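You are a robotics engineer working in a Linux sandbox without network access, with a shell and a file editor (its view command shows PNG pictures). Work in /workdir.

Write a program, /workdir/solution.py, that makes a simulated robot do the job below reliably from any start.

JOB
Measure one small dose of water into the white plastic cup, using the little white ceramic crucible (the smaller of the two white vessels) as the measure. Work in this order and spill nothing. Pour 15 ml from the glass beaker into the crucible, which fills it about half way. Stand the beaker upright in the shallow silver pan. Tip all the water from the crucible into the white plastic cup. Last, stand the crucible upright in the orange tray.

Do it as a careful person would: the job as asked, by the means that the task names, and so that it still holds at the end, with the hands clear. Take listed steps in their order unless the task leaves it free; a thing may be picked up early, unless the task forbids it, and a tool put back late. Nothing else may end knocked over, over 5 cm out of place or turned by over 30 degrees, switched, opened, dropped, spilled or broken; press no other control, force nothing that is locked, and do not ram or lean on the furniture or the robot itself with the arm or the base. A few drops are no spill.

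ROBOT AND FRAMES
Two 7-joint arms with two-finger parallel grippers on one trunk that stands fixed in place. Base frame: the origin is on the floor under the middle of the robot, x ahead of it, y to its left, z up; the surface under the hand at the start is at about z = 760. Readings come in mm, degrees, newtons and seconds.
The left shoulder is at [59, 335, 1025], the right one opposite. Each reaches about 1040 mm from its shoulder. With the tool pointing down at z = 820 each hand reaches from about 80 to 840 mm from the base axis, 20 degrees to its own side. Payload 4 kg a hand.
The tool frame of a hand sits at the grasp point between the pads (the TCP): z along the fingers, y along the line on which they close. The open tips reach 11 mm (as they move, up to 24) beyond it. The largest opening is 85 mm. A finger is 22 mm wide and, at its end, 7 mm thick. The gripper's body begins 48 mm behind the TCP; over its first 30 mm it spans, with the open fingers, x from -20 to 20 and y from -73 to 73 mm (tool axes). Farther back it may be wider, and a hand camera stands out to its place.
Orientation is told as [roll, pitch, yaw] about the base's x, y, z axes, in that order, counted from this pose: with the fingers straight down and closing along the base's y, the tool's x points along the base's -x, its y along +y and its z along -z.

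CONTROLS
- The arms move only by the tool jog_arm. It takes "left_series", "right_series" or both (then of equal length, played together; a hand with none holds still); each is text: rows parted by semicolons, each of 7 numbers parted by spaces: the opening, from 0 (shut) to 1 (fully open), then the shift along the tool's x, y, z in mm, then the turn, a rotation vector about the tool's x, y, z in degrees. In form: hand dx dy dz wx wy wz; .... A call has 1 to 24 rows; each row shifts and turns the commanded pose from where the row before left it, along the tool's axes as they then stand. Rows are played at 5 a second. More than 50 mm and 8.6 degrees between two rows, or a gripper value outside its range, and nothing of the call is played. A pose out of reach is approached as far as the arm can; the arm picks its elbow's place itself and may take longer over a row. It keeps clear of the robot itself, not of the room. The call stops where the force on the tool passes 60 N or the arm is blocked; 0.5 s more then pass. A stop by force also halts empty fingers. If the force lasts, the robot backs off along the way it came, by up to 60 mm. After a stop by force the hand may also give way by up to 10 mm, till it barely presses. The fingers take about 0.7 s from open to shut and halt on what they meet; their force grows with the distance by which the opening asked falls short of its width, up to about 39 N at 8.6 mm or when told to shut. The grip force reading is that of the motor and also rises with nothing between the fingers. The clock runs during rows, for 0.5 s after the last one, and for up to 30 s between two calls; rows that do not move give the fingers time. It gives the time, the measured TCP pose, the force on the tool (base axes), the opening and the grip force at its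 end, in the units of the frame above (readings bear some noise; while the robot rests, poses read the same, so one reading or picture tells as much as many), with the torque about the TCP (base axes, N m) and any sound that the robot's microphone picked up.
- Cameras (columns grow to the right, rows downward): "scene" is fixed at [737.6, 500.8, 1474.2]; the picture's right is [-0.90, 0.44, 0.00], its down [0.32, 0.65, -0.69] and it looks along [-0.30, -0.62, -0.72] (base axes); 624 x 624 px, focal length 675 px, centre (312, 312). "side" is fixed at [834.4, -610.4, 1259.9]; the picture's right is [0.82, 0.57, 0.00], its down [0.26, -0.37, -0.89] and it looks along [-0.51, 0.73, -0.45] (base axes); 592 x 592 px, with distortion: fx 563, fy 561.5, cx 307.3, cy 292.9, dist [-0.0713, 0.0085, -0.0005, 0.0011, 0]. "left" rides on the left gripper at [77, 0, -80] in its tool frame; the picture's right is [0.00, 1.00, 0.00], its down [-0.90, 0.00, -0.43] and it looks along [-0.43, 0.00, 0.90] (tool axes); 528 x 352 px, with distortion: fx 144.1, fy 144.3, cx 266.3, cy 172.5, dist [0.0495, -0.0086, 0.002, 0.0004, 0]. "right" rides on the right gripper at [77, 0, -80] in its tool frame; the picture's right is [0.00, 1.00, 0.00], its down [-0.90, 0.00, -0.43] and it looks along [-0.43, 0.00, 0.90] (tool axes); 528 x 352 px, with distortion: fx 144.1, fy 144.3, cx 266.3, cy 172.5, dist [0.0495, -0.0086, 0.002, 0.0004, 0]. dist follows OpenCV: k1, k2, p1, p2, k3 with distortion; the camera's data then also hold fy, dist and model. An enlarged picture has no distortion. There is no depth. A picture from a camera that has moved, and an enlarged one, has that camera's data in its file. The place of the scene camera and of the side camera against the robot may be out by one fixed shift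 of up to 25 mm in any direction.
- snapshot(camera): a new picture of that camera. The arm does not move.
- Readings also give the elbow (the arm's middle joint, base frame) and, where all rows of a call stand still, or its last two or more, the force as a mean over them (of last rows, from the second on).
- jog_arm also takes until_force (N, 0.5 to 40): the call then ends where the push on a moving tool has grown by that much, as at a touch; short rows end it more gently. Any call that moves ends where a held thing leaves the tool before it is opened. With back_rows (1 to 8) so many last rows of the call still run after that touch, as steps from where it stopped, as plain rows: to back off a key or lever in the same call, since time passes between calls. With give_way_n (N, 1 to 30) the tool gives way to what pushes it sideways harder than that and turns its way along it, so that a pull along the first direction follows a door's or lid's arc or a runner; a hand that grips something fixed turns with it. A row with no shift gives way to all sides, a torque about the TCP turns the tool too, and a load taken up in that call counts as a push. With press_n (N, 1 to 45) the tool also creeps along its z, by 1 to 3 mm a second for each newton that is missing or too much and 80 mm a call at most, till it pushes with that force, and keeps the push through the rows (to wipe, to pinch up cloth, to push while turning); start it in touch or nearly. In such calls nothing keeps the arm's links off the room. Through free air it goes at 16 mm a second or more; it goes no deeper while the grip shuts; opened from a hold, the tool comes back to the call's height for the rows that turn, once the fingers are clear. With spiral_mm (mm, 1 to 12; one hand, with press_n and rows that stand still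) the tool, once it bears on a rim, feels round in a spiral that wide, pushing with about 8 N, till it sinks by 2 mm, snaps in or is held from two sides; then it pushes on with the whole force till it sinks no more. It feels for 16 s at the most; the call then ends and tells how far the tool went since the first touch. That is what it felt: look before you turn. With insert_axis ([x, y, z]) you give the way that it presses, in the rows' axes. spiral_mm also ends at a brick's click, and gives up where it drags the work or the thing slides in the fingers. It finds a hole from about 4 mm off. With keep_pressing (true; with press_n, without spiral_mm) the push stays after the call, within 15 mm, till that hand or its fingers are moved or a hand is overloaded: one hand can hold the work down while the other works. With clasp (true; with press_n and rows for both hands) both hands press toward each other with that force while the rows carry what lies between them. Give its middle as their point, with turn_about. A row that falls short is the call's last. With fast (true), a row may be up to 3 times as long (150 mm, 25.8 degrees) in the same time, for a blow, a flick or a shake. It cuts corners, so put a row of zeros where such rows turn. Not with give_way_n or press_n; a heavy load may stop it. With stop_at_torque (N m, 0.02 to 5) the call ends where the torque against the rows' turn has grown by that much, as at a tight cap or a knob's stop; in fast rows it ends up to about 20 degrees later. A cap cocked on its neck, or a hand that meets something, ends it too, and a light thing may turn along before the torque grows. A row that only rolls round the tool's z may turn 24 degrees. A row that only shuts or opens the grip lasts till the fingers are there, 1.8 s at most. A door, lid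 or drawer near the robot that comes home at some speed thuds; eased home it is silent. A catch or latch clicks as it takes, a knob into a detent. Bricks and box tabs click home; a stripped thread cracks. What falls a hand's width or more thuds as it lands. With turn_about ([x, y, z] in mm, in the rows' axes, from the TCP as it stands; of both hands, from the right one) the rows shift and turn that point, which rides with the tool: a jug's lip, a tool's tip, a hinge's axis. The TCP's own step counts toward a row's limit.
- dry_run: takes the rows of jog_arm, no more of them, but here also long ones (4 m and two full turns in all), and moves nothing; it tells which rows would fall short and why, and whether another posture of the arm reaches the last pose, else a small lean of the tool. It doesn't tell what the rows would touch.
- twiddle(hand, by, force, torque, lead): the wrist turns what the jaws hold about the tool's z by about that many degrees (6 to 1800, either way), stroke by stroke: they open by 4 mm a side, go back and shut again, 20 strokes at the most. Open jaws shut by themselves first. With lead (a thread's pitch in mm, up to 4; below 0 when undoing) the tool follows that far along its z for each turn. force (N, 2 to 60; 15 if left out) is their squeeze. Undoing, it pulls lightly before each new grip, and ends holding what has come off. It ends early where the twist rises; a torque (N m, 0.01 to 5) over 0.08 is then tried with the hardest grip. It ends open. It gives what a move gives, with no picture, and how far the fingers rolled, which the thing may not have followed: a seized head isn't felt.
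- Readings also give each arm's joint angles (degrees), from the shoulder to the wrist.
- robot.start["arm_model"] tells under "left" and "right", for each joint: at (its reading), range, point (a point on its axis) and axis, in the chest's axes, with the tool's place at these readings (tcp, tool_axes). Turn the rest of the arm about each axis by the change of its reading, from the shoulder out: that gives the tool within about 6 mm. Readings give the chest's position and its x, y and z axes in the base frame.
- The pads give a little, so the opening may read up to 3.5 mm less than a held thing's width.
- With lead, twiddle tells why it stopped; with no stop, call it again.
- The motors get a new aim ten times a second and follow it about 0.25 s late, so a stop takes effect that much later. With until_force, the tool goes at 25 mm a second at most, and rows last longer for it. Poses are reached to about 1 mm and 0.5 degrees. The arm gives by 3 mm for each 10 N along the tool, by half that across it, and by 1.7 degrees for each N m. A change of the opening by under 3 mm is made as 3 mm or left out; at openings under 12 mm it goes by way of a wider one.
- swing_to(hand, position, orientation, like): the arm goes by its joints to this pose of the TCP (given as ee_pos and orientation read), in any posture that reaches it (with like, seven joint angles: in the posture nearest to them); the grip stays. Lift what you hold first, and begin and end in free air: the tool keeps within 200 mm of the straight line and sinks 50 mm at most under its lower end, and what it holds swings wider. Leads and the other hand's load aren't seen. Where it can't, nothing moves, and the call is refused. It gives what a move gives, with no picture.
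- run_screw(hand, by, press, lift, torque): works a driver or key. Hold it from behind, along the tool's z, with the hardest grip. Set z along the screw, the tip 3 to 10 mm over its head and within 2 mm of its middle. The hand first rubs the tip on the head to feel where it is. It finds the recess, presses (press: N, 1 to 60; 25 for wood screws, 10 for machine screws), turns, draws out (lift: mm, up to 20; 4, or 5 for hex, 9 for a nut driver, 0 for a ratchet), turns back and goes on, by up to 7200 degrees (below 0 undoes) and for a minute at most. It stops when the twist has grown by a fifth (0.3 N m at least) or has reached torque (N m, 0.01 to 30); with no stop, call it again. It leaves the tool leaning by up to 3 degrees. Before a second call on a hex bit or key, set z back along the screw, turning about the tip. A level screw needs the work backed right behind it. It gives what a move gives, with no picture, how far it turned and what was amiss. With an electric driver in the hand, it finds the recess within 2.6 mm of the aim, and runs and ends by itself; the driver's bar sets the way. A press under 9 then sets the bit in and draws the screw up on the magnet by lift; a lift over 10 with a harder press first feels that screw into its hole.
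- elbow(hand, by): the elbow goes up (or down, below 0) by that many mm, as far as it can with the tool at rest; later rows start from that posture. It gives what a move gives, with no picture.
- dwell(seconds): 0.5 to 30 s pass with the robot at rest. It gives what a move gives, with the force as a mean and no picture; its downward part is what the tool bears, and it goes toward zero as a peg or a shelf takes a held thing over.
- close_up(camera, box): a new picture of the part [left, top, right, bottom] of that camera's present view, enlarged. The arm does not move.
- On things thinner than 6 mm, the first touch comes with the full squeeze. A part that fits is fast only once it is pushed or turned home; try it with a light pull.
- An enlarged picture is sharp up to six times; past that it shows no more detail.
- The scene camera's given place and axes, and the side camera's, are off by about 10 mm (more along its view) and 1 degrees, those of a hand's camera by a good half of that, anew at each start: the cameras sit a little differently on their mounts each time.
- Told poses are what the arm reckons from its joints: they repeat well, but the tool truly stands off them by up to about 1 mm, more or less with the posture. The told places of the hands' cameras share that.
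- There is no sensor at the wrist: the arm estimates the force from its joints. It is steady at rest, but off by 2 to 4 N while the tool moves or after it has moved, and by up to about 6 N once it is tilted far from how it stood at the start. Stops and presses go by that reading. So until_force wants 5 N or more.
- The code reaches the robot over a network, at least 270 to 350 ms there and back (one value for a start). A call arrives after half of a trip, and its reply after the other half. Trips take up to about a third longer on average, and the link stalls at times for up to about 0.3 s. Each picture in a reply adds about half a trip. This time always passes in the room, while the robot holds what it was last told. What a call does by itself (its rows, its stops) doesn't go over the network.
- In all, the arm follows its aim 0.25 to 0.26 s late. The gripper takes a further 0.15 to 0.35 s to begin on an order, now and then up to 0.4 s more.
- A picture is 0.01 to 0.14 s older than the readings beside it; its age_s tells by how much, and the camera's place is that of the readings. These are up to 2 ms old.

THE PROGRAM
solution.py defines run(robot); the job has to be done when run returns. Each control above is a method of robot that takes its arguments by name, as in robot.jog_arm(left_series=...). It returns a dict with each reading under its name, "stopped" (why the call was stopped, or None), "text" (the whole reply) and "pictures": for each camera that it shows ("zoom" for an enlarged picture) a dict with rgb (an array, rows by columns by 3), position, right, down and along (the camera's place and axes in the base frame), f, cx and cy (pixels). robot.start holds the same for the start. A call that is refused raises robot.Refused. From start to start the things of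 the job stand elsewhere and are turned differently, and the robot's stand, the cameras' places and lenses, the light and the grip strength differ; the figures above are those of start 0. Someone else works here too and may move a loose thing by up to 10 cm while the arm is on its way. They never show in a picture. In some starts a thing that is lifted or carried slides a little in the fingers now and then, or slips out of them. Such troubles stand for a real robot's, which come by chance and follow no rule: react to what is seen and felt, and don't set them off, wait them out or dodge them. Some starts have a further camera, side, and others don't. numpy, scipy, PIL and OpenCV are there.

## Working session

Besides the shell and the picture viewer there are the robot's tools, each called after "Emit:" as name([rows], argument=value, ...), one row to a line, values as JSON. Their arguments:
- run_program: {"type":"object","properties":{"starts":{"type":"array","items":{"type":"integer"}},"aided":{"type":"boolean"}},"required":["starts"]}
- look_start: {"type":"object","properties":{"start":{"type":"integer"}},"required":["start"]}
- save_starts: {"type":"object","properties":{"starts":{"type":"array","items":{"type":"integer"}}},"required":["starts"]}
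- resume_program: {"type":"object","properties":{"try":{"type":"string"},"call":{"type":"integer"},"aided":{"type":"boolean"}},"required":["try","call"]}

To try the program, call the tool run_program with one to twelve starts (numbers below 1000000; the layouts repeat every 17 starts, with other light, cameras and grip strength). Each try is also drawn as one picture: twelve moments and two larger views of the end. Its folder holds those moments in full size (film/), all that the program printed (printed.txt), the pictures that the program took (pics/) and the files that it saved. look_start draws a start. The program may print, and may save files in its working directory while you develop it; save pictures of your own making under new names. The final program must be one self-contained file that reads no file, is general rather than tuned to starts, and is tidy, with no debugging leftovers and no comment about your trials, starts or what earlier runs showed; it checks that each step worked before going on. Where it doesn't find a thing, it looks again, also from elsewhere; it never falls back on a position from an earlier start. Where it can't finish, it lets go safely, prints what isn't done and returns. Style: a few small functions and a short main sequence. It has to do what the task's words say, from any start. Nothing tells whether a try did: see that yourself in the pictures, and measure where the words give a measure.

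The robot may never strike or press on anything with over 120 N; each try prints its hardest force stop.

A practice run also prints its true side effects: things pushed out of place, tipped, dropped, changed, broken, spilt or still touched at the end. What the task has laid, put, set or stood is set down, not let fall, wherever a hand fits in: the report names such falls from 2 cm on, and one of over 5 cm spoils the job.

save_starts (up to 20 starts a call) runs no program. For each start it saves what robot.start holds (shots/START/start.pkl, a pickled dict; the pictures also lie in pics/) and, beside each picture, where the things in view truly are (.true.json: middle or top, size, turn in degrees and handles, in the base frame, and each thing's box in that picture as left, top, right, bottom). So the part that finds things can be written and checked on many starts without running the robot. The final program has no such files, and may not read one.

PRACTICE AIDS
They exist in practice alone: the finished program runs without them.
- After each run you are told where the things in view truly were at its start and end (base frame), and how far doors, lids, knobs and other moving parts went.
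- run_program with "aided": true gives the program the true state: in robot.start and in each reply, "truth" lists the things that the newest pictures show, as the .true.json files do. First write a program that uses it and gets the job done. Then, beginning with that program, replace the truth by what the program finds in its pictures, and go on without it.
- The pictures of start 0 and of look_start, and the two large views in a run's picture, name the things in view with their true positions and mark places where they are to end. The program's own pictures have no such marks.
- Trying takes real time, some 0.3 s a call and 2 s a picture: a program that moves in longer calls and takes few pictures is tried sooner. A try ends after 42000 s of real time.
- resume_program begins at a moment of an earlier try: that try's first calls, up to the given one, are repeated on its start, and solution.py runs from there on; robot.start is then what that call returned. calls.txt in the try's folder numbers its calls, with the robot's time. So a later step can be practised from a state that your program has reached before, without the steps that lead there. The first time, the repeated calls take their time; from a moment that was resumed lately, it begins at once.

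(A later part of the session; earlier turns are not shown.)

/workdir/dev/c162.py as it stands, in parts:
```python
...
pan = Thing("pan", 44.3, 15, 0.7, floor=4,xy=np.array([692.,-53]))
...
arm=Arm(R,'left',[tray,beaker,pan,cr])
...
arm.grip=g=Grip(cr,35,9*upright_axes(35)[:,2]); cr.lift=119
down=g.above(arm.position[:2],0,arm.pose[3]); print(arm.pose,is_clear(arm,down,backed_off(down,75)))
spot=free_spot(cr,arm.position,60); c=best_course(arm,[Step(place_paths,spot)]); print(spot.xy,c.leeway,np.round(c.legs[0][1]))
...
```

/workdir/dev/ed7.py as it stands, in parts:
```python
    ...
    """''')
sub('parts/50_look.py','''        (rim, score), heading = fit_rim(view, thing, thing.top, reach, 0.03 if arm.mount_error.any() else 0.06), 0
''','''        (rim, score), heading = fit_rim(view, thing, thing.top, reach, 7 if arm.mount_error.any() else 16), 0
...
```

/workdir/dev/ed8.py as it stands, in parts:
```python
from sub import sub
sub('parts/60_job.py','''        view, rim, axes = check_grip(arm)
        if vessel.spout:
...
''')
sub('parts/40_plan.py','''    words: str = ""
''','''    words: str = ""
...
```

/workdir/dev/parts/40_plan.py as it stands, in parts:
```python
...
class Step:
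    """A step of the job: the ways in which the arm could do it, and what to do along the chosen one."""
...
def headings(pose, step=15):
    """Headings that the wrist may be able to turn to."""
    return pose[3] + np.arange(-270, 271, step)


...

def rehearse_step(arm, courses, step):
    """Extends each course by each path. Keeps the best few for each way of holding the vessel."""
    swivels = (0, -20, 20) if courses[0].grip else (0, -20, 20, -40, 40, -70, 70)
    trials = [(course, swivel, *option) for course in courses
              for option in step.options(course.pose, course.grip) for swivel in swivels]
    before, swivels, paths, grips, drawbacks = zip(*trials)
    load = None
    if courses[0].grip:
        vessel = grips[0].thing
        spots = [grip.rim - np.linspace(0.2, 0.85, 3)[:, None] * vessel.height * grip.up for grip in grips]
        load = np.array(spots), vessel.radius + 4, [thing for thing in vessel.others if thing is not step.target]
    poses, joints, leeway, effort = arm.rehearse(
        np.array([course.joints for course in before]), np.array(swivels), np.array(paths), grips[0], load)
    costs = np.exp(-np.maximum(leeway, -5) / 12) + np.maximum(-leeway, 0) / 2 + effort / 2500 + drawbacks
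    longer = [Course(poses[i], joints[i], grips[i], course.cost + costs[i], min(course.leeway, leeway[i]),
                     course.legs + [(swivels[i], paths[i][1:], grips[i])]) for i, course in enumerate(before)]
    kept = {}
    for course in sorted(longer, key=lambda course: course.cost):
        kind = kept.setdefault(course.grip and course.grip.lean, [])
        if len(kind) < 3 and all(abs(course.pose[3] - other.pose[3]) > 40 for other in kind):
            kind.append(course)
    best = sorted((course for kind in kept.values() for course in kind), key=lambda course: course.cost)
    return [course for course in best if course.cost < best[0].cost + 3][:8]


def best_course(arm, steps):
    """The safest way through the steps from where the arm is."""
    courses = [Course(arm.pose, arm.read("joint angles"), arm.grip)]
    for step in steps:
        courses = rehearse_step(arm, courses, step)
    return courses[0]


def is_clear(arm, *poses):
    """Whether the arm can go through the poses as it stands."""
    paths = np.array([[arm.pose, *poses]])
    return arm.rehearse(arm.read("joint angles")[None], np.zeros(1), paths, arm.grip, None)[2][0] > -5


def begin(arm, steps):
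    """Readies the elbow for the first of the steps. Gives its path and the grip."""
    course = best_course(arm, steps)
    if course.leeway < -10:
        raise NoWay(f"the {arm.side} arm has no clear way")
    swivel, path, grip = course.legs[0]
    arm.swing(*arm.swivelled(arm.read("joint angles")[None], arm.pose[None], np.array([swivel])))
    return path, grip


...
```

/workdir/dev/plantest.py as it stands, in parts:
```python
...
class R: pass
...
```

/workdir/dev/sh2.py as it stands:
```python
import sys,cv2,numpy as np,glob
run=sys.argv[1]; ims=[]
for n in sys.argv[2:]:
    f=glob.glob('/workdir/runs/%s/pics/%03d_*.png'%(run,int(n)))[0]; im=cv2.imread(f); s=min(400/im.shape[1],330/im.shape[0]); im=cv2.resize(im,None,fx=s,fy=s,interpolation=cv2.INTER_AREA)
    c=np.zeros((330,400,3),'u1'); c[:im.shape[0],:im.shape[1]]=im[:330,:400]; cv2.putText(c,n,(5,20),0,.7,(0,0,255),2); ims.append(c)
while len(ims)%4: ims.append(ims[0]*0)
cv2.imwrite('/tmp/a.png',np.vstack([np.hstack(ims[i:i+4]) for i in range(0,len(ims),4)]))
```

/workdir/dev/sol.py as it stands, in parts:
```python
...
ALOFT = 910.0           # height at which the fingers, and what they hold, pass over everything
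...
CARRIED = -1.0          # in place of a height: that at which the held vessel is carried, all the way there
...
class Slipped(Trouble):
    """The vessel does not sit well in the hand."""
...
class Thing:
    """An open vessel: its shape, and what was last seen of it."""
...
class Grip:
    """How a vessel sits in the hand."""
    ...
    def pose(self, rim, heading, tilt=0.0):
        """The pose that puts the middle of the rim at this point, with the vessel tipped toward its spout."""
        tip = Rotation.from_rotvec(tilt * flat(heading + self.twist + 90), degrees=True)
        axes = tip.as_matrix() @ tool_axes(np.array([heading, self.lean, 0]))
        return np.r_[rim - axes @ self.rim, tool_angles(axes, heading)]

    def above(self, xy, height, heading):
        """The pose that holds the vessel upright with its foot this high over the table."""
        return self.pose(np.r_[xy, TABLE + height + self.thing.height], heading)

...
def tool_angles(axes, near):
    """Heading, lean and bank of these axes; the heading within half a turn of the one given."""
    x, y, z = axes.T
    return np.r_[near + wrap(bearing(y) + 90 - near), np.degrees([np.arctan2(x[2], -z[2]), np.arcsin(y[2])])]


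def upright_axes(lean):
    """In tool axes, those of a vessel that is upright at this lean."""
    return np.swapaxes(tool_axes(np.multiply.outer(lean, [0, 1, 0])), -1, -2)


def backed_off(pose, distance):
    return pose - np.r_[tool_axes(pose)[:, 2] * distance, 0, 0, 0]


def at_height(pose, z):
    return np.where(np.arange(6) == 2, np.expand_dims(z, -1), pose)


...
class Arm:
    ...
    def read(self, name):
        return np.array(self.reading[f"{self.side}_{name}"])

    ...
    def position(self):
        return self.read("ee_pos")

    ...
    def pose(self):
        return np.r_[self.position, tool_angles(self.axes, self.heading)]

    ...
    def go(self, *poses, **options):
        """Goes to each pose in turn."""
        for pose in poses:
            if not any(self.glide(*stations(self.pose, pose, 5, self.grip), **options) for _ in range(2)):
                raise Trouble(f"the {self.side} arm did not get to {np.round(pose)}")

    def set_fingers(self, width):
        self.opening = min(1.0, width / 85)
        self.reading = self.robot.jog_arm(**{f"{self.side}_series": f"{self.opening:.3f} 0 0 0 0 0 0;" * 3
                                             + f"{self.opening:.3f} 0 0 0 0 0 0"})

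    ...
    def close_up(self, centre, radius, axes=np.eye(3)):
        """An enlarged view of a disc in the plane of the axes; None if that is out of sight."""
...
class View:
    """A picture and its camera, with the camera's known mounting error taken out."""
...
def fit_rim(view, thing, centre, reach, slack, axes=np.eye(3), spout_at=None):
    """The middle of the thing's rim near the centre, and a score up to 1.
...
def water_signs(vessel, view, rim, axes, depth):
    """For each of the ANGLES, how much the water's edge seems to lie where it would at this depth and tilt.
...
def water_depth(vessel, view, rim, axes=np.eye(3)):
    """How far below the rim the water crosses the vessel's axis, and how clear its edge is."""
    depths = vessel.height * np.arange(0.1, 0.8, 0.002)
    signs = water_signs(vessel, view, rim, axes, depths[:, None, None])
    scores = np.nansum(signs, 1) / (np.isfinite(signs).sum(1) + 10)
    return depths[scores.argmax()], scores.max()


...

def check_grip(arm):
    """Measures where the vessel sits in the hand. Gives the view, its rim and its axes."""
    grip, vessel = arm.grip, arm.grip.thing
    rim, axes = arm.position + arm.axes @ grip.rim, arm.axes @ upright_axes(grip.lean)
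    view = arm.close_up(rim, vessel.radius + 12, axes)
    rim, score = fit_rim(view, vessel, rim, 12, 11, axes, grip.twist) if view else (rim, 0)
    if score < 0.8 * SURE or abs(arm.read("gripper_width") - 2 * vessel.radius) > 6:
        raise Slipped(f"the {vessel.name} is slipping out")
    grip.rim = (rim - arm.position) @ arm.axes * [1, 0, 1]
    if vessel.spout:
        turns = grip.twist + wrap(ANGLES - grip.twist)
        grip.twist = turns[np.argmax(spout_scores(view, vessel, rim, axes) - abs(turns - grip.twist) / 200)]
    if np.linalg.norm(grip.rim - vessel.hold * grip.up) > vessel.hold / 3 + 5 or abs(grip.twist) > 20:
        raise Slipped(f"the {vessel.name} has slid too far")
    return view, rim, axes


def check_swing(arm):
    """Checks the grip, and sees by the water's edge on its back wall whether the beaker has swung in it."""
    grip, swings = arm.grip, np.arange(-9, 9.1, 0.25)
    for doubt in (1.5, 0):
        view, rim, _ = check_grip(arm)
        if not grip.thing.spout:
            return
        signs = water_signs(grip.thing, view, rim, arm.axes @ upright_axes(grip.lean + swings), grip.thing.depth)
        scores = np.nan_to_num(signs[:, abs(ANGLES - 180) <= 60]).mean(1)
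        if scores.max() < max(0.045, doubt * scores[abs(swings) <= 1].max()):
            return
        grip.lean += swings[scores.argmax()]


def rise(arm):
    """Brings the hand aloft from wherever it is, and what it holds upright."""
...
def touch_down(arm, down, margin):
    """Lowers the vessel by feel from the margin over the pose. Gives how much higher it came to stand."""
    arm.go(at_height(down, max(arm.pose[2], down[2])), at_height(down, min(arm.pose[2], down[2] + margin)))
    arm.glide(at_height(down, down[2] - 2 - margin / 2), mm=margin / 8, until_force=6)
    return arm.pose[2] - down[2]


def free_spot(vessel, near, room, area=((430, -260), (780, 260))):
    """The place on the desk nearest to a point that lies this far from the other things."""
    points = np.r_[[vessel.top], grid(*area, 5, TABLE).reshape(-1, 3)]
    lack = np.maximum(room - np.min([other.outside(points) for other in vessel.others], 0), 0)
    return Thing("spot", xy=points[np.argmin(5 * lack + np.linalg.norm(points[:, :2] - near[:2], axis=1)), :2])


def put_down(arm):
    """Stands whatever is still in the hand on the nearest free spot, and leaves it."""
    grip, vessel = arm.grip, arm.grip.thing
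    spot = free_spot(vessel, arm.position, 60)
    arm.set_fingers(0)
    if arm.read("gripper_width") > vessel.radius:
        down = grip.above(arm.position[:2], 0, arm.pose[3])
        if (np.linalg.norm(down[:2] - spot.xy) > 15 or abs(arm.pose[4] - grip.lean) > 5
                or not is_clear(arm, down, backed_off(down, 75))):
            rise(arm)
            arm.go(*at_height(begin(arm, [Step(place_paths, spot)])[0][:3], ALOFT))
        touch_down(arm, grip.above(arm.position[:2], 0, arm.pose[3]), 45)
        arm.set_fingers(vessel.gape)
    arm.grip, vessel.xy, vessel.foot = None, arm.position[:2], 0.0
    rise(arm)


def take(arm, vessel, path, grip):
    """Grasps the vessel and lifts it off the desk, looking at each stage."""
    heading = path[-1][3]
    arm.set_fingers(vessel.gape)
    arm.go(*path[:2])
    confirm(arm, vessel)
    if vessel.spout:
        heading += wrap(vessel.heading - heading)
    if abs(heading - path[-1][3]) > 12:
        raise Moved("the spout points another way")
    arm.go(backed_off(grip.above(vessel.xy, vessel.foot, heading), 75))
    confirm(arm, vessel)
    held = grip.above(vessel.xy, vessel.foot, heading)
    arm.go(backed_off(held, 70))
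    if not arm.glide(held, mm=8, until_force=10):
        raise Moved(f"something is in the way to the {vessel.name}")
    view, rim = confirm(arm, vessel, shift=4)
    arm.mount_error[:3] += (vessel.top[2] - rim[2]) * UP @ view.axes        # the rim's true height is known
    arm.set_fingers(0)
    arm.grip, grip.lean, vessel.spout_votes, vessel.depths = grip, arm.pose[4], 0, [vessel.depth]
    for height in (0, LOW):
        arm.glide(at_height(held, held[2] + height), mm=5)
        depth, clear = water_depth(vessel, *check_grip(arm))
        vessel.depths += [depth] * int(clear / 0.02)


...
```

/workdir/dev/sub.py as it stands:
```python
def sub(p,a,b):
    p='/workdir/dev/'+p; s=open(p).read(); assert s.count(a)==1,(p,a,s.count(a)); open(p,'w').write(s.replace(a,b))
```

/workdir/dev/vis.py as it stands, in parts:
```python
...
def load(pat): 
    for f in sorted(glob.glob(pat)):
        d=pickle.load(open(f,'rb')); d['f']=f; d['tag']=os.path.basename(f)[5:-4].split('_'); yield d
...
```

Emit:
resume_program(try="036_start168", call=94, aided=true)

```text
start 168: the program ran to its end; ended at 181 s after 1 calls; force stops 0; side effects: beaker a is still touched; picture: runs/040_start168/film.png
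truly, at the start (base frame, mm): lab beaker middle [636.0, -234.0, 807.0], turned -9.0 degrees; crucible middle [490.0, -95.0, 780.0], turned 114.0 degrees; weighing pan middle [764.0, -253.0, 768.0], turned -112.0 degrees; plastic cup middle [550.0, 240.0, 790.0], turned -15.0 degrees; small sample tray middle [626.0, -76.0, 772.0], turned -35.0 degrees; keyboard middle [560.0, -590.0, 773.0], turned -87.0 degrees
truly, at the end (base frame, mm): lab beaker middle [546.0, -132.0, 810.0], turned -69.0 degrees; crucible middle [490.0, -95.0, 780.0], turned 114.0 degrees; weighing pan middle [764.0, -253.0, 768.0], turned -112.0 degrees; plastic cup middle [550.0, 240.0, 790.0], turned -15.0 degrees; small sample tray middle [626.0, -76.0, 772.0], turned -35.0 degrees; bench cloth middle [413.0, 568.0, 901.0], its own corners [[300.0, 657.0, 901.0], [322.0, 461.0, 901.0], [519.0, 482.0, 901.0], [497.0, 678.0, 901.0]], 100% lying open; focus knob middle [460.0, 710.0, 948.0], turned to 0.0 degrees (shut 0.0, open 270.0); metallurgical microscope power switch middle [385.0, 750.0, 941.0], turned to -0.0 degrees (shut 0.0, open 24.0); microscope lamp knob middle [379.0, 860.0, 940.0], turned to 0.0 degrees (shut 0.0, open 120.0)
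truly, parts that move: focus knob turns from 0 (shut) to 270 (open) degrees: 0 at the start, 0 to 0 on the way, 0 at the end; metallurgical microscope power switch turns from 0 (shut) to 24 (open) degrees: -0 at the start, -0 to -0 on the way, -0 at the end; microscope lamp knob turns from 0 (shut) to 120 (open) degrees: 0 at the start, 0 to 0 on the way, 0 at the end
clock 180.3
stopped stopped in row 13 (right hand): the force on the tool changed by as much as was asked; the commanded pose now lies on the row's line, as far along as the tool got
sound None
left [329.5, 419.5, 1000.7] [0.1, -0.2, 179.9] 85.2 [-0.5, 0.7, 0.2]
right [541.9, -127.9, 851.7] [0.2, 14.2, -53.8] 68.0 [-2.1, -1.2, 1.7]
[{'name': 'lab beaker', 'centre': [546.0, -132.0, 810.0], 'size': [75.0, 71.0, 95.0], 'yaw': -69.0, 'tilt': 6, 'foot_top_z': [759.0, 862.0]}]
```

```bash
cd /workdir; python3 dev/sh2.py 036_start167 114 121 124 125 130 133 136 142 150 154 162 164 185 190 197 206 212 217 222 229
```

```text
(no output)
```

View /tmp/a.png

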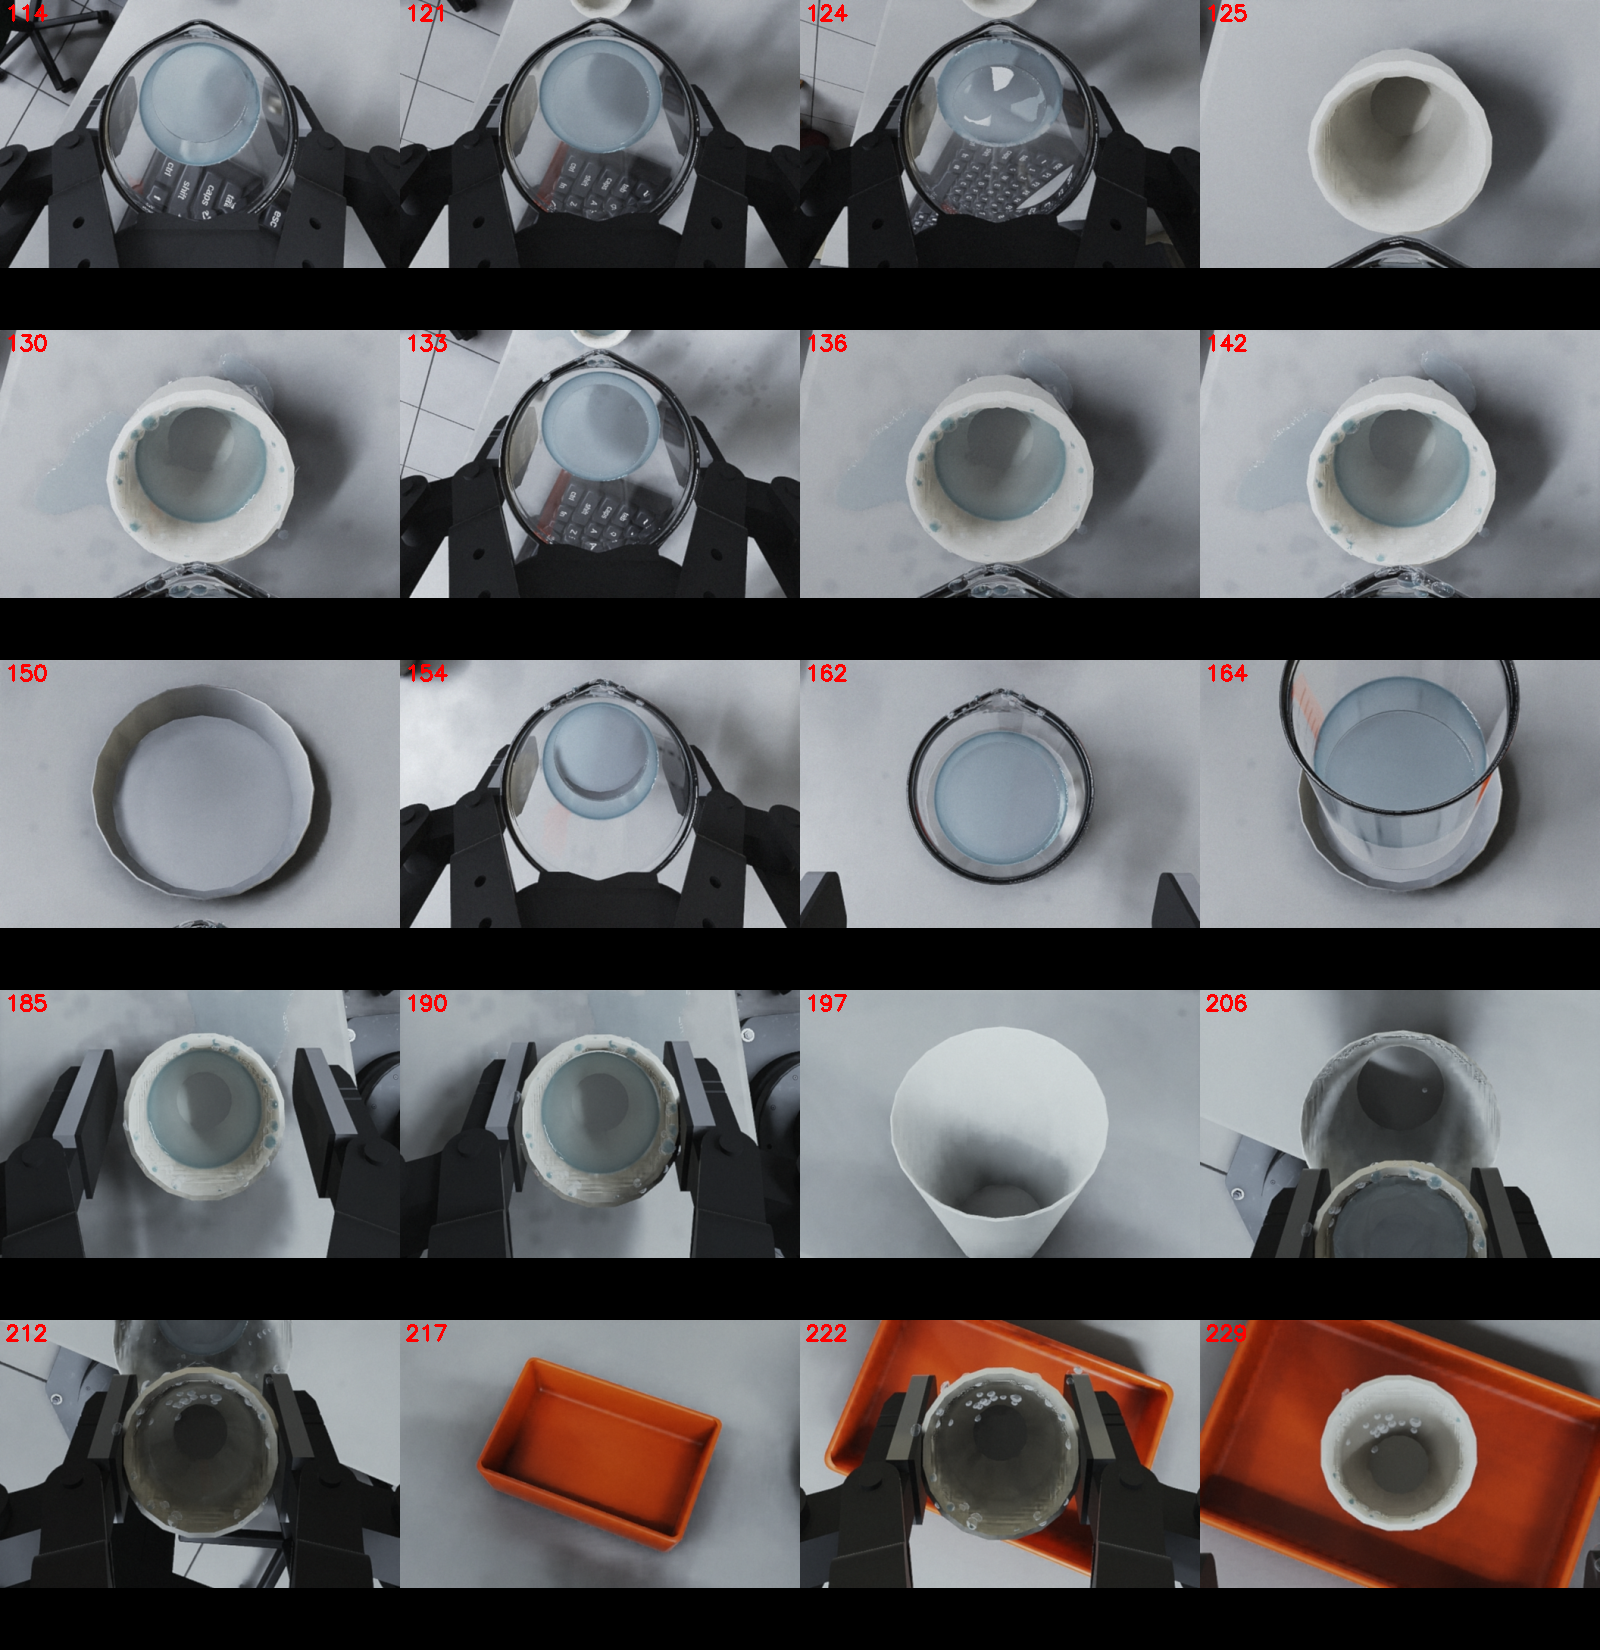

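```bash
cd /workdir; cat > dev/after.py <<'E'
import sys,cv2,numpy as np,glob,json,re
# after each burst: first close-up after a dwell with the beaker
ims=[]
for run in sorted(sum((glob.glob('/workdir/runs/'+a) for a in sys.argv[1:]),[])):
    calls=[l.split() for l in open(run+'/calls.txt') if l[0].isdigit()]
    pics=sorted(glob.glob(run+'/pics/*.png'),key=lambda f:int(f.split('/')[-1].split('_')[0])); pics=[p for p in pics if '/000_' not in p]
    pc=[c for c in calls if c[3] in('close_up','snapshot')]; assert len(pc)==len(pics),(len(pc),len(pics))
    dw=[int(c[0]) for c in calls if c[3]=='dwell'][:-1]
    for d in dw[-1:]:
        f=pics[[int(c[0])>d for c in pc].index(True)]; im=cv2.imread(f); im=cv2.resize(im,(400,267),interpolation=cv2.INTER_AREA)
        j=json.load(open(f[:-3]+'json'))
        cv2.putText(im,'%s n%d call %d'%(run.split('start')[-1],len(dw),dw[0]),(5,20),0,.6,(0,0,255),2); ims.append(im)
while len(ims)%4: ims.append(ims[0]*0)
cv2.imwrite('/tmp/a.png',np.vstack([np.hstack(ims[i:i+4]) for i in range(0,len(ims),4)]))
E
python3 dev/after.py '036*'; cat dev/rigcfg.py; cat dev/desk.py; cat dev/loss2.py | head -40
```

```text
import numpy as np
STARTS=[102,107,110,114,27,116,120,122,124,126,129,131]
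V=[{},{'twist':12},{'pivot':3.5},{'twist':12,'pivot':3.5}]
def variant(s): return V[STARTS.index(s)%len(V)]
def patch(sol,P,log): pass
import sys,glob,pickle,numpy as np,cv2,os
from sol import *
def diff(run,cam='scene',R=130):
    a,b=(pickle.load(open(f'{run}/desk_{t}_{cam}.pkl','rb')) for t in('before','after'))
    pts=grid(a['c']-R,a['c']+R,.7,760.)
    A,B=(View(x['pic']).colours(pts,1.2) for x in(a,b))
    return np.nan_to_num(B-A),A
if __name__=='__main__':
    T=[]
    for s in sys.argv[2:]:
        run=f'/workdir/runs/{sys.argv[1]}_start{s}'; d,A=diff(run); g=d.mean(2); g-=np.median(g)
        im=np.clip(128+g*1500,0,255).astype('u1'); im=cv2.cvtColor(im,cv2.COLOR_GRAY2BGR)
        lab=[l for l in open(run+'/printed.txt') if 'VARIANT' in l]
        cv2.putText(im,s+' '+(lab[0][8:-1] if lab else ''),(3,14),0,.45,(0,0,255),1); T.append(im[:371,:371])
    while len(T)%4: T.append(T[0]*0)
    cv2.imwrite('/tmp/a.png',np.vstack([np.hstack(T[i:i+4]) for i in range(0,len(T),4)]))
from data import *
import sys,re
R=defaultdict(lambda:[[],[]])
for e in standing(tuple(sys.argv[1:])):
    if e['t'].name!='beaker' or 'surve' in e['f']: continue
    tag=e['f'].split('/')[1]
    if '_find' in tag: continue
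    r,sc=fit_rim(e['v'],e['t'],e['guess'],e['reach'],7)
    if sc<.25: continue
    d,c=water_depth(e['t'],e['v'],r)
    R[e['f'].split('/')[0]]['stand' in tag].append(round(d,1))
for k,(a,b) in R.items():
    ev=open(f'/workdir/runs/{k}/ev.txt').read(); c=re.findall(r'measure_out CONTENT ([\d.]+)',ev); tw=re.findall(r'measure_out grip beaker.* tw (-?\d+)',ev)
    if a and b and c: print(k,a[-3:],b,c[1:],'tw',tw[2:],'loss %.1f'%((b[-1]-np.median(a))*3.42-float(c[-1])))
```

View /tmp/a.png

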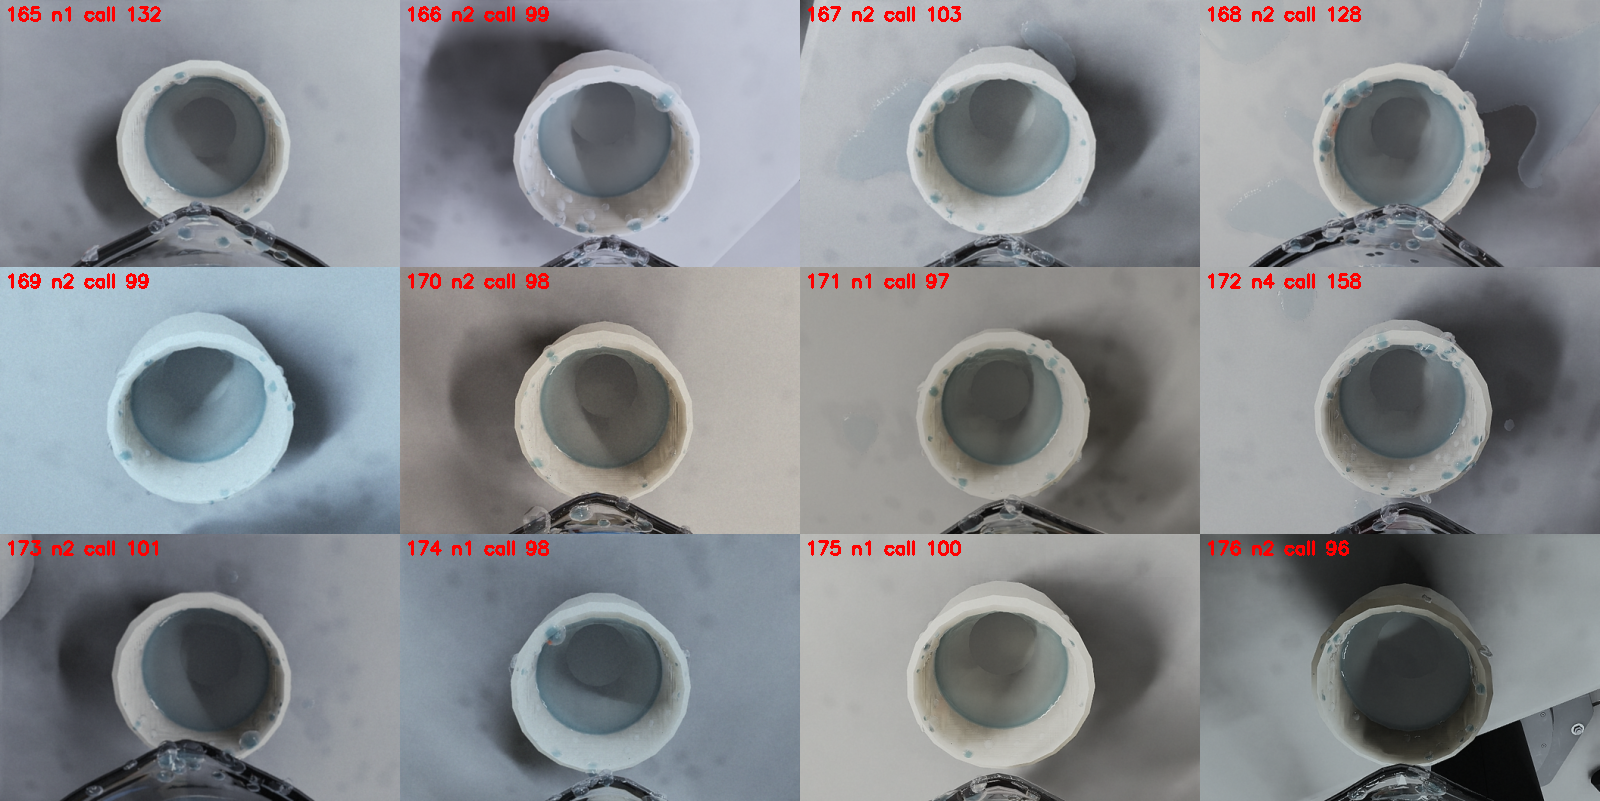

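```bash
cd /workdir/dev; cat > real.py <<'E'
import json,glob,cv2,numpy as np; from sol import *
def pic(run,n,name='*'):
    f=glob.glob('/workdir/runs/%s/pics/%03d_%s.png'%(run,n,name))[0]; j=json.load(open(f[:-3]+'json'))
    return dict({k:np.array(v) if isinstance(v,list) else v for k,v in j.items()},rgb=cv2.imread(f)[...,::-1].copy())
MA=np.array([[0,1,0],[-.9,0,-.43],[-.43,0,.9]]).T; MA/=np.linalg.norm(MA,axis=0)
def tool(p):
    axes=View(p).axes@MA.T; return p['position']-axes@[77,0,-80],axes
def beaker(d=45.4): return Thing("beaker", 34.5, 95, 1.7, spout=3.7, bore=33, hold=27, depths=[d])
E
cat > c168.py <<'E'
from real import *
np.set_printoptions(suppress=True,precision=2)
b=beaker(); g=Grip(b,20,27*upright_axes(20)[:,2]); sw=np.arange(-9,9.1,.25)
def swing(v,rim,ax,lean,depth):
    s=np.nan_to_num(water_signs(b,v,rim,ax@upright_axes(lean+sw),depth)[:,abs(ANGLES-180)<=60]).mean(1); return sw[s.argmax()],s.max(),s[abs(sw)<=1].max()
for n in(97,99,104,105):
    p=pic('036_start168',n); pos,ax=tool(p); v=View(p); A=ax@upright_axes(20)
    print(n,tool_angles(ax,0))
    for slack,reach in((11,12),(22,12)):
        rim,sc=fit_rim(v,b,pos+ax@g.rim,reach,slack,A,0)
        print('  ',slack,'sc %.2f'%sc,A.T@(rim-pos)-[0,0,27],np.array(swing(v,rim,ax,20,45.4)),np.array(water_depth(b,v,rim,A)))
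        rim,sc=fit_rim(v,b,rim,reach,slack,A,12 if n>100 else 0)
        print('     again sc %.2f'%sc,A.T@(rim-pos)-[0,0,27],np.array(swing(v,rim,ax,20,45.4)),np.array(water_depth(b,v,rim,A)))
E
python3 c168.py
```

```text
97 [171.18   9.74  -0.05]
   11 sc 0.28 [ 3.33 -1.51  1.08] [-7.5   0.06 -0.  ] [55.67  0.01]
     again sc 0.28 [ 2.91 -1.01  0.39] [-7.5   0.07 -0.  ] [55.67  0.01]
   22 sc 0.35 [ 3.05 -0.72  7.33] [4.   0.01 0.  ] [62.51  0.01]
     again sc 0.33 [ 3.05 -0.73  7.01] [4.25 0.01 0.  ] [62.13  0.01]
99 [171.2    9.72  -0.05]
   11 sc 0.28 [ 3.38 -1.58  1.18] [-7.75  0.05  0.01] [15.58  0.01]
     again sc 0.28 [ 2.96 -1.18  0.61] [-7.75  0.06  0.01] [56.05  0.01]
   22 sc 0.35 [ 3.02 -0.68  7.45] [-3.25  0.01  0.  ] [62.7   0.01]
     again sc 0.34 [ 3.02 -0.65  7.05] [-2.75  0.01  0.  ] [62.32  0.01]
104 [141.37   9.88  -0.45]
   11 sc 0.22 [11.12  0.   -1.89] [1.25 0.08 0.08] [43.7   0.02]
     again sc 0.23 [11.66  0.11 -1.35] [1.5  0.08 0.07] [43.32  0.02]
   22 sc 0.35 [ -3.68  -1.29 -16.94] [-6.25  0.07  0.  ] [54.53  0.02]
     again sc 0.33 [ -3.76  -1.04 -17.41] [-6.25  0.08  0.  ] [54.34  0.02]
105 [141.36   9.88  -0.45]
   11 sc 0.22 [11.08  0.02 -1.95] [1.   0.08 0.08] [43.7   0.02]
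     again sc 0.23 [11.58  0.15 -1.49] [1.5  0.08 0.07] [43.51  0.02]
   22 sc 0.35 [ -3.7   -1.28 -16.95] [-6.25  0.07  0.  ] [54.72  0.02]
     again sc 0.33 [ -3.71  -1.04 -17.36] [-6.    0.08  0.  ] [54.53  0.02]
```

```bash
cd /workdir/dev; sed -i 's/Grip(b,20,27\*upright_axes(20)/Grip(b,10,27*upright_axes(10)/; s/upright_axes(20)/upright_axes(10)/g; s/ax,20,45.4/ax,10,45.4/g' c168.py; python3 c168.py
```

```text
97 [171.18   9.74  -0.05]
   11 sc 0.46 [ 8.85 -0.65  2.89] [0.25 0.07 0.07] [45.03  0.05]
     again sc 0.45 [ 8.82 -0.68  3.11] [0.   0.07 0.07] [45.41  0.05]
   22 sc 0.45 [ 8.85 -0.64  3.04] [0.   0.07 0.07] [45.22  0.05]
     again sc 0.45 [ 8.84 -0.64  3.04] [0.   0.07 0.07] [45.22  0.05]
99 [171.2    9.72  -0.05]
   11 sc 0.46 [ 8.86 -0.64  2.9 ] [0.25 0.07 0.07] [45.22  0.05]
     again sc 0.45 [ 8.84 -0.67  3.12] [0.   0.07 0.07] [45.41  0.05]
   22 sc 0.45 [ 8.79 -0.67  3.09] [0.   0.07 0.07] [45.41  0.05]
     again sc 0.46 [ 8.86 -0.63  3.06] [0.   0.07 0.07] [45.41  0.05]
104 [141.37   9.88  -0.45]
   11 sc 0.29 [ 8.26  0.11 -4.39] [3.75 0.07 0.  ] [41.61  0.02]
     again sc 0.45 [ -1.2   -0.7  -11.76] [-0.25  0.09  0.09] [45.79  0.05]
   22 sc 0.44 [ -1.15  -0.7  -11.74] [-0.25  0.09  0.09] [45.79  0.05]
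     again sc 0.45 [ -1.32  -0.67 -11.84] [-0.25  0.09  0.09] [45.79  0.05]
105 [141.36   9.88  -0.45]
   11 sc 0.29 [ 8.2   0.15 -4.44] [3.75 0.08 0.  ] [41.61  0.02]
     again sc 0.45 [ -1.23  -0.63 -11.82] [-0.25  0.09  0.09] [45.79  0.05]
   22 sc 0.44 [ -1.23  -0.64 -11.82] [-0.25  0.09  0.09] [45.79  0.05]
     again sc 0.45 [ -1.34  -0.62 -11.89] [-0.5   0.09  0.09] [45.79  0.05]
```

```bash
cd /workdir/dev; cat data.py; cat > two.py <<'E'
import glob,pickle,numpy as np,sys,re; from sol import *
def th(d): return Thing(**{k:v for k,v in d.items() if k in Thing.__dataclass_fields__ and k!='others'})
from real import MA
rng=np.random.default_rng(0); R={'beaker':[],'crucible':[]}
F=[f for f in sorted(glob.glob('../runs/025*/p[0-9]*.pkl')+glob.glob('../runs/021*/p[0-9]*.pkl')) if re.search('_(take|measu|tip_o|stand)_',f)]
for f in F:
    d=pickle.load(open(f,'rb')); c=d['ctx']
    if 'grip' not in c or rng.random()>.55: continue
    t=th(c['thing']); side=d['kw']['camera']; s=d['state']; pos=np.array(s[side+'_ee_pos']); ax=Rotation.from_euler('xyz',s[side+'_orientation'],degrees=True).as_matrix()*[-1,1,-1]
    lean,rim=c['grip']; A=ax@upright_axes(lean); v=View(d['pic'],c['err']); g=pos+ax@rim
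    base,sc=fit_rim(v,t,g,12,11,A,0); again,sc2=fit_rim(v,t,base,12,11,A,0)
    off=A@(np.array([rng.uniform(-11,11),0,rng.uniform(8,18)])*(1 if t.spout else .6))
    a,sa=fit_rim(v,t,base+off,12,11,A,0); b,sb=fit_rim(v,t,a,12,11,A,0); w,sw=fit_rim(v,t,base+off,14,22,A,0); w0,_=fit_rim(v,t,g,14,22,A,0)
    e=[np.linalg.norm(x-base) for x in(again,w0,a,b,w)]; R[t.name].append(e)
    if max(e[:2])>2: print(f[8:],'%.2f %.2f'%(sc,sc2),np.round(A.T@(base-g),1),np.round(A.T@(again-base),1),np.round(A.T@(w0-base),1),flush=True)
for k,e in R.items(): print(k,len(e),'share >2mm: again, wide | slid: one, two, wide',np.round((np.array(e)>2).mean(0),3))
E
time python3 two.py
```

```text
from plantest import *
import glob,os,warnings; warnings.simplefilter('ignore')
from collections import defaultdict
np.set_printoptions(suppress=True,precision=1,linewidth=200)
def stateaxes(d,side):
    st=d['state']; return np.array(st[side+'_ee_pos']),Rotation.from_euler('xyz',st[side+'_orientation'],degrees=True).as_matrix()*[-1,1,-1]
def inhand(name,pats=('009_*','010_*','01[1-9]_*','0[2-9]?_*')):
    G=pickle.load(open('/workdir/dev/G.pkl','rb'))[0]
    for f in sorted(f for p in pats for f in glob.glob(f'/workdir/runs/{p}/p*_{name}.pkl')):
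        d=pickle.load(open(f,'rb')); side=d['kw']['camera']; tag=os.path.basename(f).split('_')[1]
        if 'ctx' in d:
            if 'grip' not in d['ctx']: continue
            (lean,rim),err=d['ctx']['grip'],d['ctx']['err']
        else:
            if tag not in('shut','raised','lifted','carried','turned','tilt') or 'grip' not in d or (name=='crucible')!=(d['grip'][1]@d['grip'][1]<300): continue
            (lean,rim),err=d['grip'],G[os.path.dirname(f),side]
        if NM[name] not in d['truth']: continue
        t=mk()[name]; p,R=stateaxes(d,side); ax=R@upright_axes(lean)
        tc=np.array(d['truth'][NM[name]]['centre'])+ax[:,2]*(t.height/2+.3)-(2*ax[:,0] if name=='beaker' else 0)
        if np.linalg.norm(tc-p-R@rim)<9: yield dict(f=f[14:-4],v=View(d['pic'],err),t=t,tc=tc,guess=p+R@rim,ax=ax,lean=lean,d=d)
def standing(pats=('01[1-9]_*','0[2-9]?_*')):
    for f in sorted(f for p in pats for f in glob.glob(f'/workdir/runs/{p}/p*.pkl')):
        d=pickle.load(open(f,'rb')); c=d.get('ctx',{})
        if 'reach' not in c or c['name']=='tray' or NM[c['name']] not in d['truth'] or not c['err'].any(): continue
        t=Thing(**c['thing']); x=d['truth'][NM[t.name]]
        tc=np.r_[x['centre'][:2],t.top[2]]-(2*flat(x['yaw']+180) if t.spout else 0)
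        yield dict(f=f[14:-4],v=View(d['pic'],c['err']),t=t,tc=tc,guess=t.top,reach=c['reach'],d=d)
021_start103/p073_take_right_beaker.pkl 0.42 0.44 [ 1.2 -0.2  2.4] [0.1 0.1 0.1] [-2.5  0.2 -1. ]
021_start103/p129_measu_right_beaker.pkl 0.40 0.38 [3.1 0.4 0.7] [ 0.  -0.2  0. ] [-2.6 -0.1 -1. ]
021_start132/p222_take_left_crucible.pkl 0.37 0.36 [-0.4 -0.4  1.5] [ 0. -0.  0.] [0.9 0.  3.1]
021_start21/p080_measu_left_beaker.pkl 0.28 0.46 [-2.3 -0.5 -1.8] [  4.    0.4 -12.6] [  3.   -0.2 -14.8]
025_start154/p117_stand_right_beaker.pkl 0.38 0.39 [-1.2  0.  -0.3] [0. 0. 0.] [-3.3 -0.1 -1.5]
025_start155/p099_stand_left_crucible.pkl 0.39 0.39 [ 0.4  0.8 -0.2] [-0.   0.  -0.1] [-0.5  0.1  3.2]
beaker 108 share >2mm: again, wide | slid: one, two, wide [0.009 0.037 0.574 0.231 0.139]
crucible 109 share >2mm: again, wide | slid: one, two, wide [0.    0.018 0.477 0.321 0.211]
real	5m33.529s
user	5m23.781s
sys	0m7.010s
```

```bash
cd /workdir/dev; cat > two.py <<'E'
import glob,pickle,numpy as np,sys,re,time; from sol import *
def th(d): return Thing(**{k:v for k,v in d.items() if k in Thing.__dataclass_fields__ and k!='others'})
rng=np.random.default_rng(int(sys.argv[1])); R=[]
F=[f for f in sorted(glob.glob('../runs/025*/p[0-9]*.pkl')+glob.glob('../runs/021*/p[0-9]*.pkl')) if re.search('_(take|measu|tip_o|stand)_',f)]
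for f in F[int(sys.argv[1])::2]:
    d=pickle.load(open(f,'rb')); c=d['ctx']
    if 'grip' not in c: continue
    t=th(c['thing']); side=d['kw']['camera']; s=d['state']; pos=np.array(s[side+'_ee_pos']); ax=Rotation.from_euler('xyz',s[side+'_orientation'],degrees=True).as_matrix()*[-1,1,-1]
    lean,rim=c['grip']; A=ax@upright_axes(lean); v=View(d['pic'],c['err']); g=pos+ax@rim
    n0=fit_rim(v,t,g,12,11,A,0); t0=time.process_time(); w0=fit_rim(v,t,g,24,22,A,0); dt=time.process_time()-t0
    off=A@(np.array([rng.uniform(-11,11),0,rng.uniform(8,18)])*(1 if t.spout else .6))
    n1=fit_rim(v,t,n0[0]+off,12,11,A,0); w1=fit_rim(v,t,n0[0]+off,24,22,A,0)
    R.append((f[8:],t.name,dt,[(A.T@(x[0]-n0[0]),x[1]) for x in(n0,w0,n1,w1)]))
    pickle.dump(R,open('/tmp/two%s.pkl'%sys.argv[1],'wb'))
E
(OMP_NUM_THREADS=1 timeout 560 python3 two.py 0 & OMP_NUM_THREADS=1 timeout 560 python3 two.py 1; wait); cat > two2.py <<'E'
import pickle,numpy as np
R=pickle.load(open('/tmp/two0.pkl','rb'))+pickle.load(open('/tmp/two1.pkl','rb'))
print(len(R),np.mean([r[2] for r in R]))
for name in('beaker','crucible'):
    for k in(0,1.05,1.1,1.15,1.2,1.3,9):
        e=np.array([[np.linalg.norm((w if w[1]>k*n[1] else n)[0]) for n,w in(r[3][:2],r[3][2:])] for r in R if r[1]==name])
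        print(name,k,len(e),np.round((e>2).mean(0),3),np.round((e>4).mean(0),3))
for f,n,dt,x in R:
    if x[1][1]>1.1*x[0][1] and np.linalg.norm(x[1][0])>2: print(f,np.round(x[1][0],1),'%.2f %.2f'%(x[0][1],x[1][1]))
E
python3 two2.py
```

```text
413 0.4696858554455205
beaker 0 213 [0.019 0.085] [0.005 0.066]
beaker 1.05 213 [0.014 0.085] [0.005 0.066]
beaker 1.1 213 [0.005 0.085] [0.005 0.066]
beaker 1.15 213 [0.005 0.089] [0.005 0.066]
beaker 1.2 213 [0.005 0.099] [0.005 0.066]
beaker 1.3 213 [0.005 0.136] [0.005 0.075]
beaker 9 213 [0.    0.615] [0.    0.418]
crucible 0 200 [0.04 0.2 ] [0.01 0.09]
crucible 1.05 200 [0.03 0.2 ] [0.01  0.095]
crucible 1.1 200 [0.01  0.225] [0.005 0.12 ]
crucible 1.15 200 [0.005 0.285] [0.005 0.155]
crucible 1.2 200 [0.   0.35] [0.    0.205]
crucible 1.3 200 [0.   0.41] [0.   0.26]
crucible 9 200 [0.    0.435] [0.    0.285]
021_start132/p197_stand_left_crucible.pkl [ -0.4   0.  -12.2] 0.30 0.36
021_start21/p080_measu_left_beaker.pkl [  3.   -0.2 -14.9] 0.28 0.59
025_start155/p096_stand_left_crucible.pkl [-0.5  0.1  3. ] 0.33 0.38
```

```bash
cd /workdir/dev; python3 - <<'E'
from sub import sub
sub('parts/50_look.py','''def check_grip(arm):
    """Measures where the vessel sits in the hand. Gives the view, its rim and its axes."""
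    grip, vessel = arm.grip, arm.grip.thing
    rim, axes = arm.position + arm.axes @ grip.rim, arm.axes @ upright_axes(grip.lean)
    view = arm.close_up(rim, vessel.radius + 12, axes)
    rim, score = fit_rim(view, vessel, rim, 12, 11, axes, grip.twist) if view else (rim, 0)
''','''def see_grip(arm):
    """Measures where the vessel sits in the hand. Gives the view, its rim and its axes."""
    grip, vessel = arm.grip, arm.grip.thing
    rim, axes = arm.position + arm.axes @ grip.rim, arm.axes @ upright_axes(grip.lean)
    view = arm.close_up(rim, vessel.radius + 12, axes)
    near, far = (fit_rim(view, vessel, rim, 12 * span, 11 * span, axes, grip.twist) if view else (rim, 0)
                 for span in (1, 2))
    rim, score = far if far[1] > 1.1 * near[1] else near
''')
sub('parts/50_look.py','''    if np.linalg.norm(grip.rim - vessel.hold * grip.up) > vessel.hold / 3 + 5 or abs(grip.twist) > 20:
        raise Slipped(f"the {vessel.name} has slid too far")
    return view, rim, axes


def check_swing(arm):
''','''    return view, rim, axes


def check_grip(arm):
    """Measures the grip, and makes sure that it is good enough to go on with."""
    grip, vessel, sighting = arm.grip, arm.grip.thing, see_grip(arm)
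    if np.linalg.norm(grip.rim - vessel.hold * grip.up) > vessel.hold / 3 + 5 or abs(grip.twist) > 20:
        raise Slipped(f"the {vessel.name} has slid too far")
    return sighting


def check_swing(arm, check=check_grip):
''')
sub('parts/50_look.py','''        view, rim, _ = check_grip(arm)
''','''        view, rim, _ = check(arm)
''')
s=open('parts/60_job.py').read()
a=s.index('def free_spot'); b=s.index('def put_down'); c=s.index('def take(')
fs=s[a:b]
s=s[:a]+'''def put_down(arm):
    """Stands whatever is still in the hand on a free spot close by, and leaves it."""
    grip, vessel = arm.grip, arm.grip.thing
    arm.set_fingers(0)
    if arm.read("gripper_width") > vessel.radius:
        with suppress(Slipped):
            arm.go(begin(arm, [Step(aside_paths, vessel)])[0][0])
            with suppress(Slipped):
                check_swing(arm, see_grip)      # let go on its edge, it would splash
            touch_down(arm, grip.above((arm.position + arm.axes @ grip.rim)[:2], 0, arm.pose[3]), 45)
        arm.set_fingers(vessel.gape)
    arm.grip, vessel.xy, vessel.foot = None, arm.position[:2], 0.0
    rise(arm)


'''+s[c:]
open('parts/60_job.py','w').write(s)
s=open('parts/40_plan.py').read()
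a=s.index('def is_clear'); b=s.index('def begin(')
s=s[:a]+s[b:]
s=s.replace('def rehearse_step(',fs+'''def aside_paths(vessel, pose, grip):
    """To a free spot, down, and out, with as little carrying and turning as may be."""
    spots = [free_spot(vessel, pose, vessel.radius + room) for room in (15, 45)]
    for spot, heading in product(spots, headings(pose, 30)):
        down = grip.above(spot.xy, 0, heading)
        out, trouble = backed_off(down, 75), np.linalg.norm((down - pose)[[0, 1, 3]])
        yield [at_height(down, CARRIED), down, out, at_height(out, ALOFT)], grip, trouble / 150


def rehearse_step(''')
open('parts/40_plan.py','w').write(s)
E
sh build.sh; awk 'length>120{print FILENAME": "FNR": "length}' sol.py; python3 - <<'E'
s=open('/workdir/dev/c162.py').read()
s=s[:s.index('down=g.above')]+'''
import time; np.set_printoptions(suppress=True)
for xy in([694.,-54],[500.,-200]):
    beaker.xy=pan.xy=np.array(xy); t=time.time(); c=best_course(arm,[Step(aside_paths,cr)]); print(c.leeway,c.legs[0][0],np.round(c.legs[0][1]),time.time()-t)
'''
open('/workdir/dev/c162.py','w').write(s)
E
python3 c162.py | tail -9; grep -n "def rise" -A10 sol.py
```

```text
[690, 23, 815, 45, 35, 0] [-16.11641592]
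22.724729796111355 0 [[680.  55.  -1. -15.  35.   0.]
 [680.  55. 791. -15.  35.   0.]
 [638.  66. 852. -15.  35.   0.]
 [638.  66. 910. -15.  35.   0.]] 0.11987948417663574
18.956445693498022 0 [[705.  38.  -1.  45.  35.  -0.]
 [705.  38. 791.  45.  35.  -0.]
 [675.   7. 852.  45.  35.  -0.]
 [675.   7. 910.  45.  35.  -0.]] 0.1077728271484375
888:def rise(arm):
889-    """Brings the hand aloft from wherever it is, and what it holds upright."""
890-    if arm.grip:
891-        arm.go(at_height(arm.pose, ALOFT), mm=14)
892-        arm.go(np.r_[arm.pose[:4], arm.grip.lean, 0])
893-    elif arm.pose[2] < ALOFT - 5:
894-        arm.go(backed_off(arm.pose, min(75, ALOFT - arm.pose[2])), mm=15)
895-        arm.go(at_height(arm.pose, ALOFT))
896-
897-
898-def touch_down(arm, down, margin):
```

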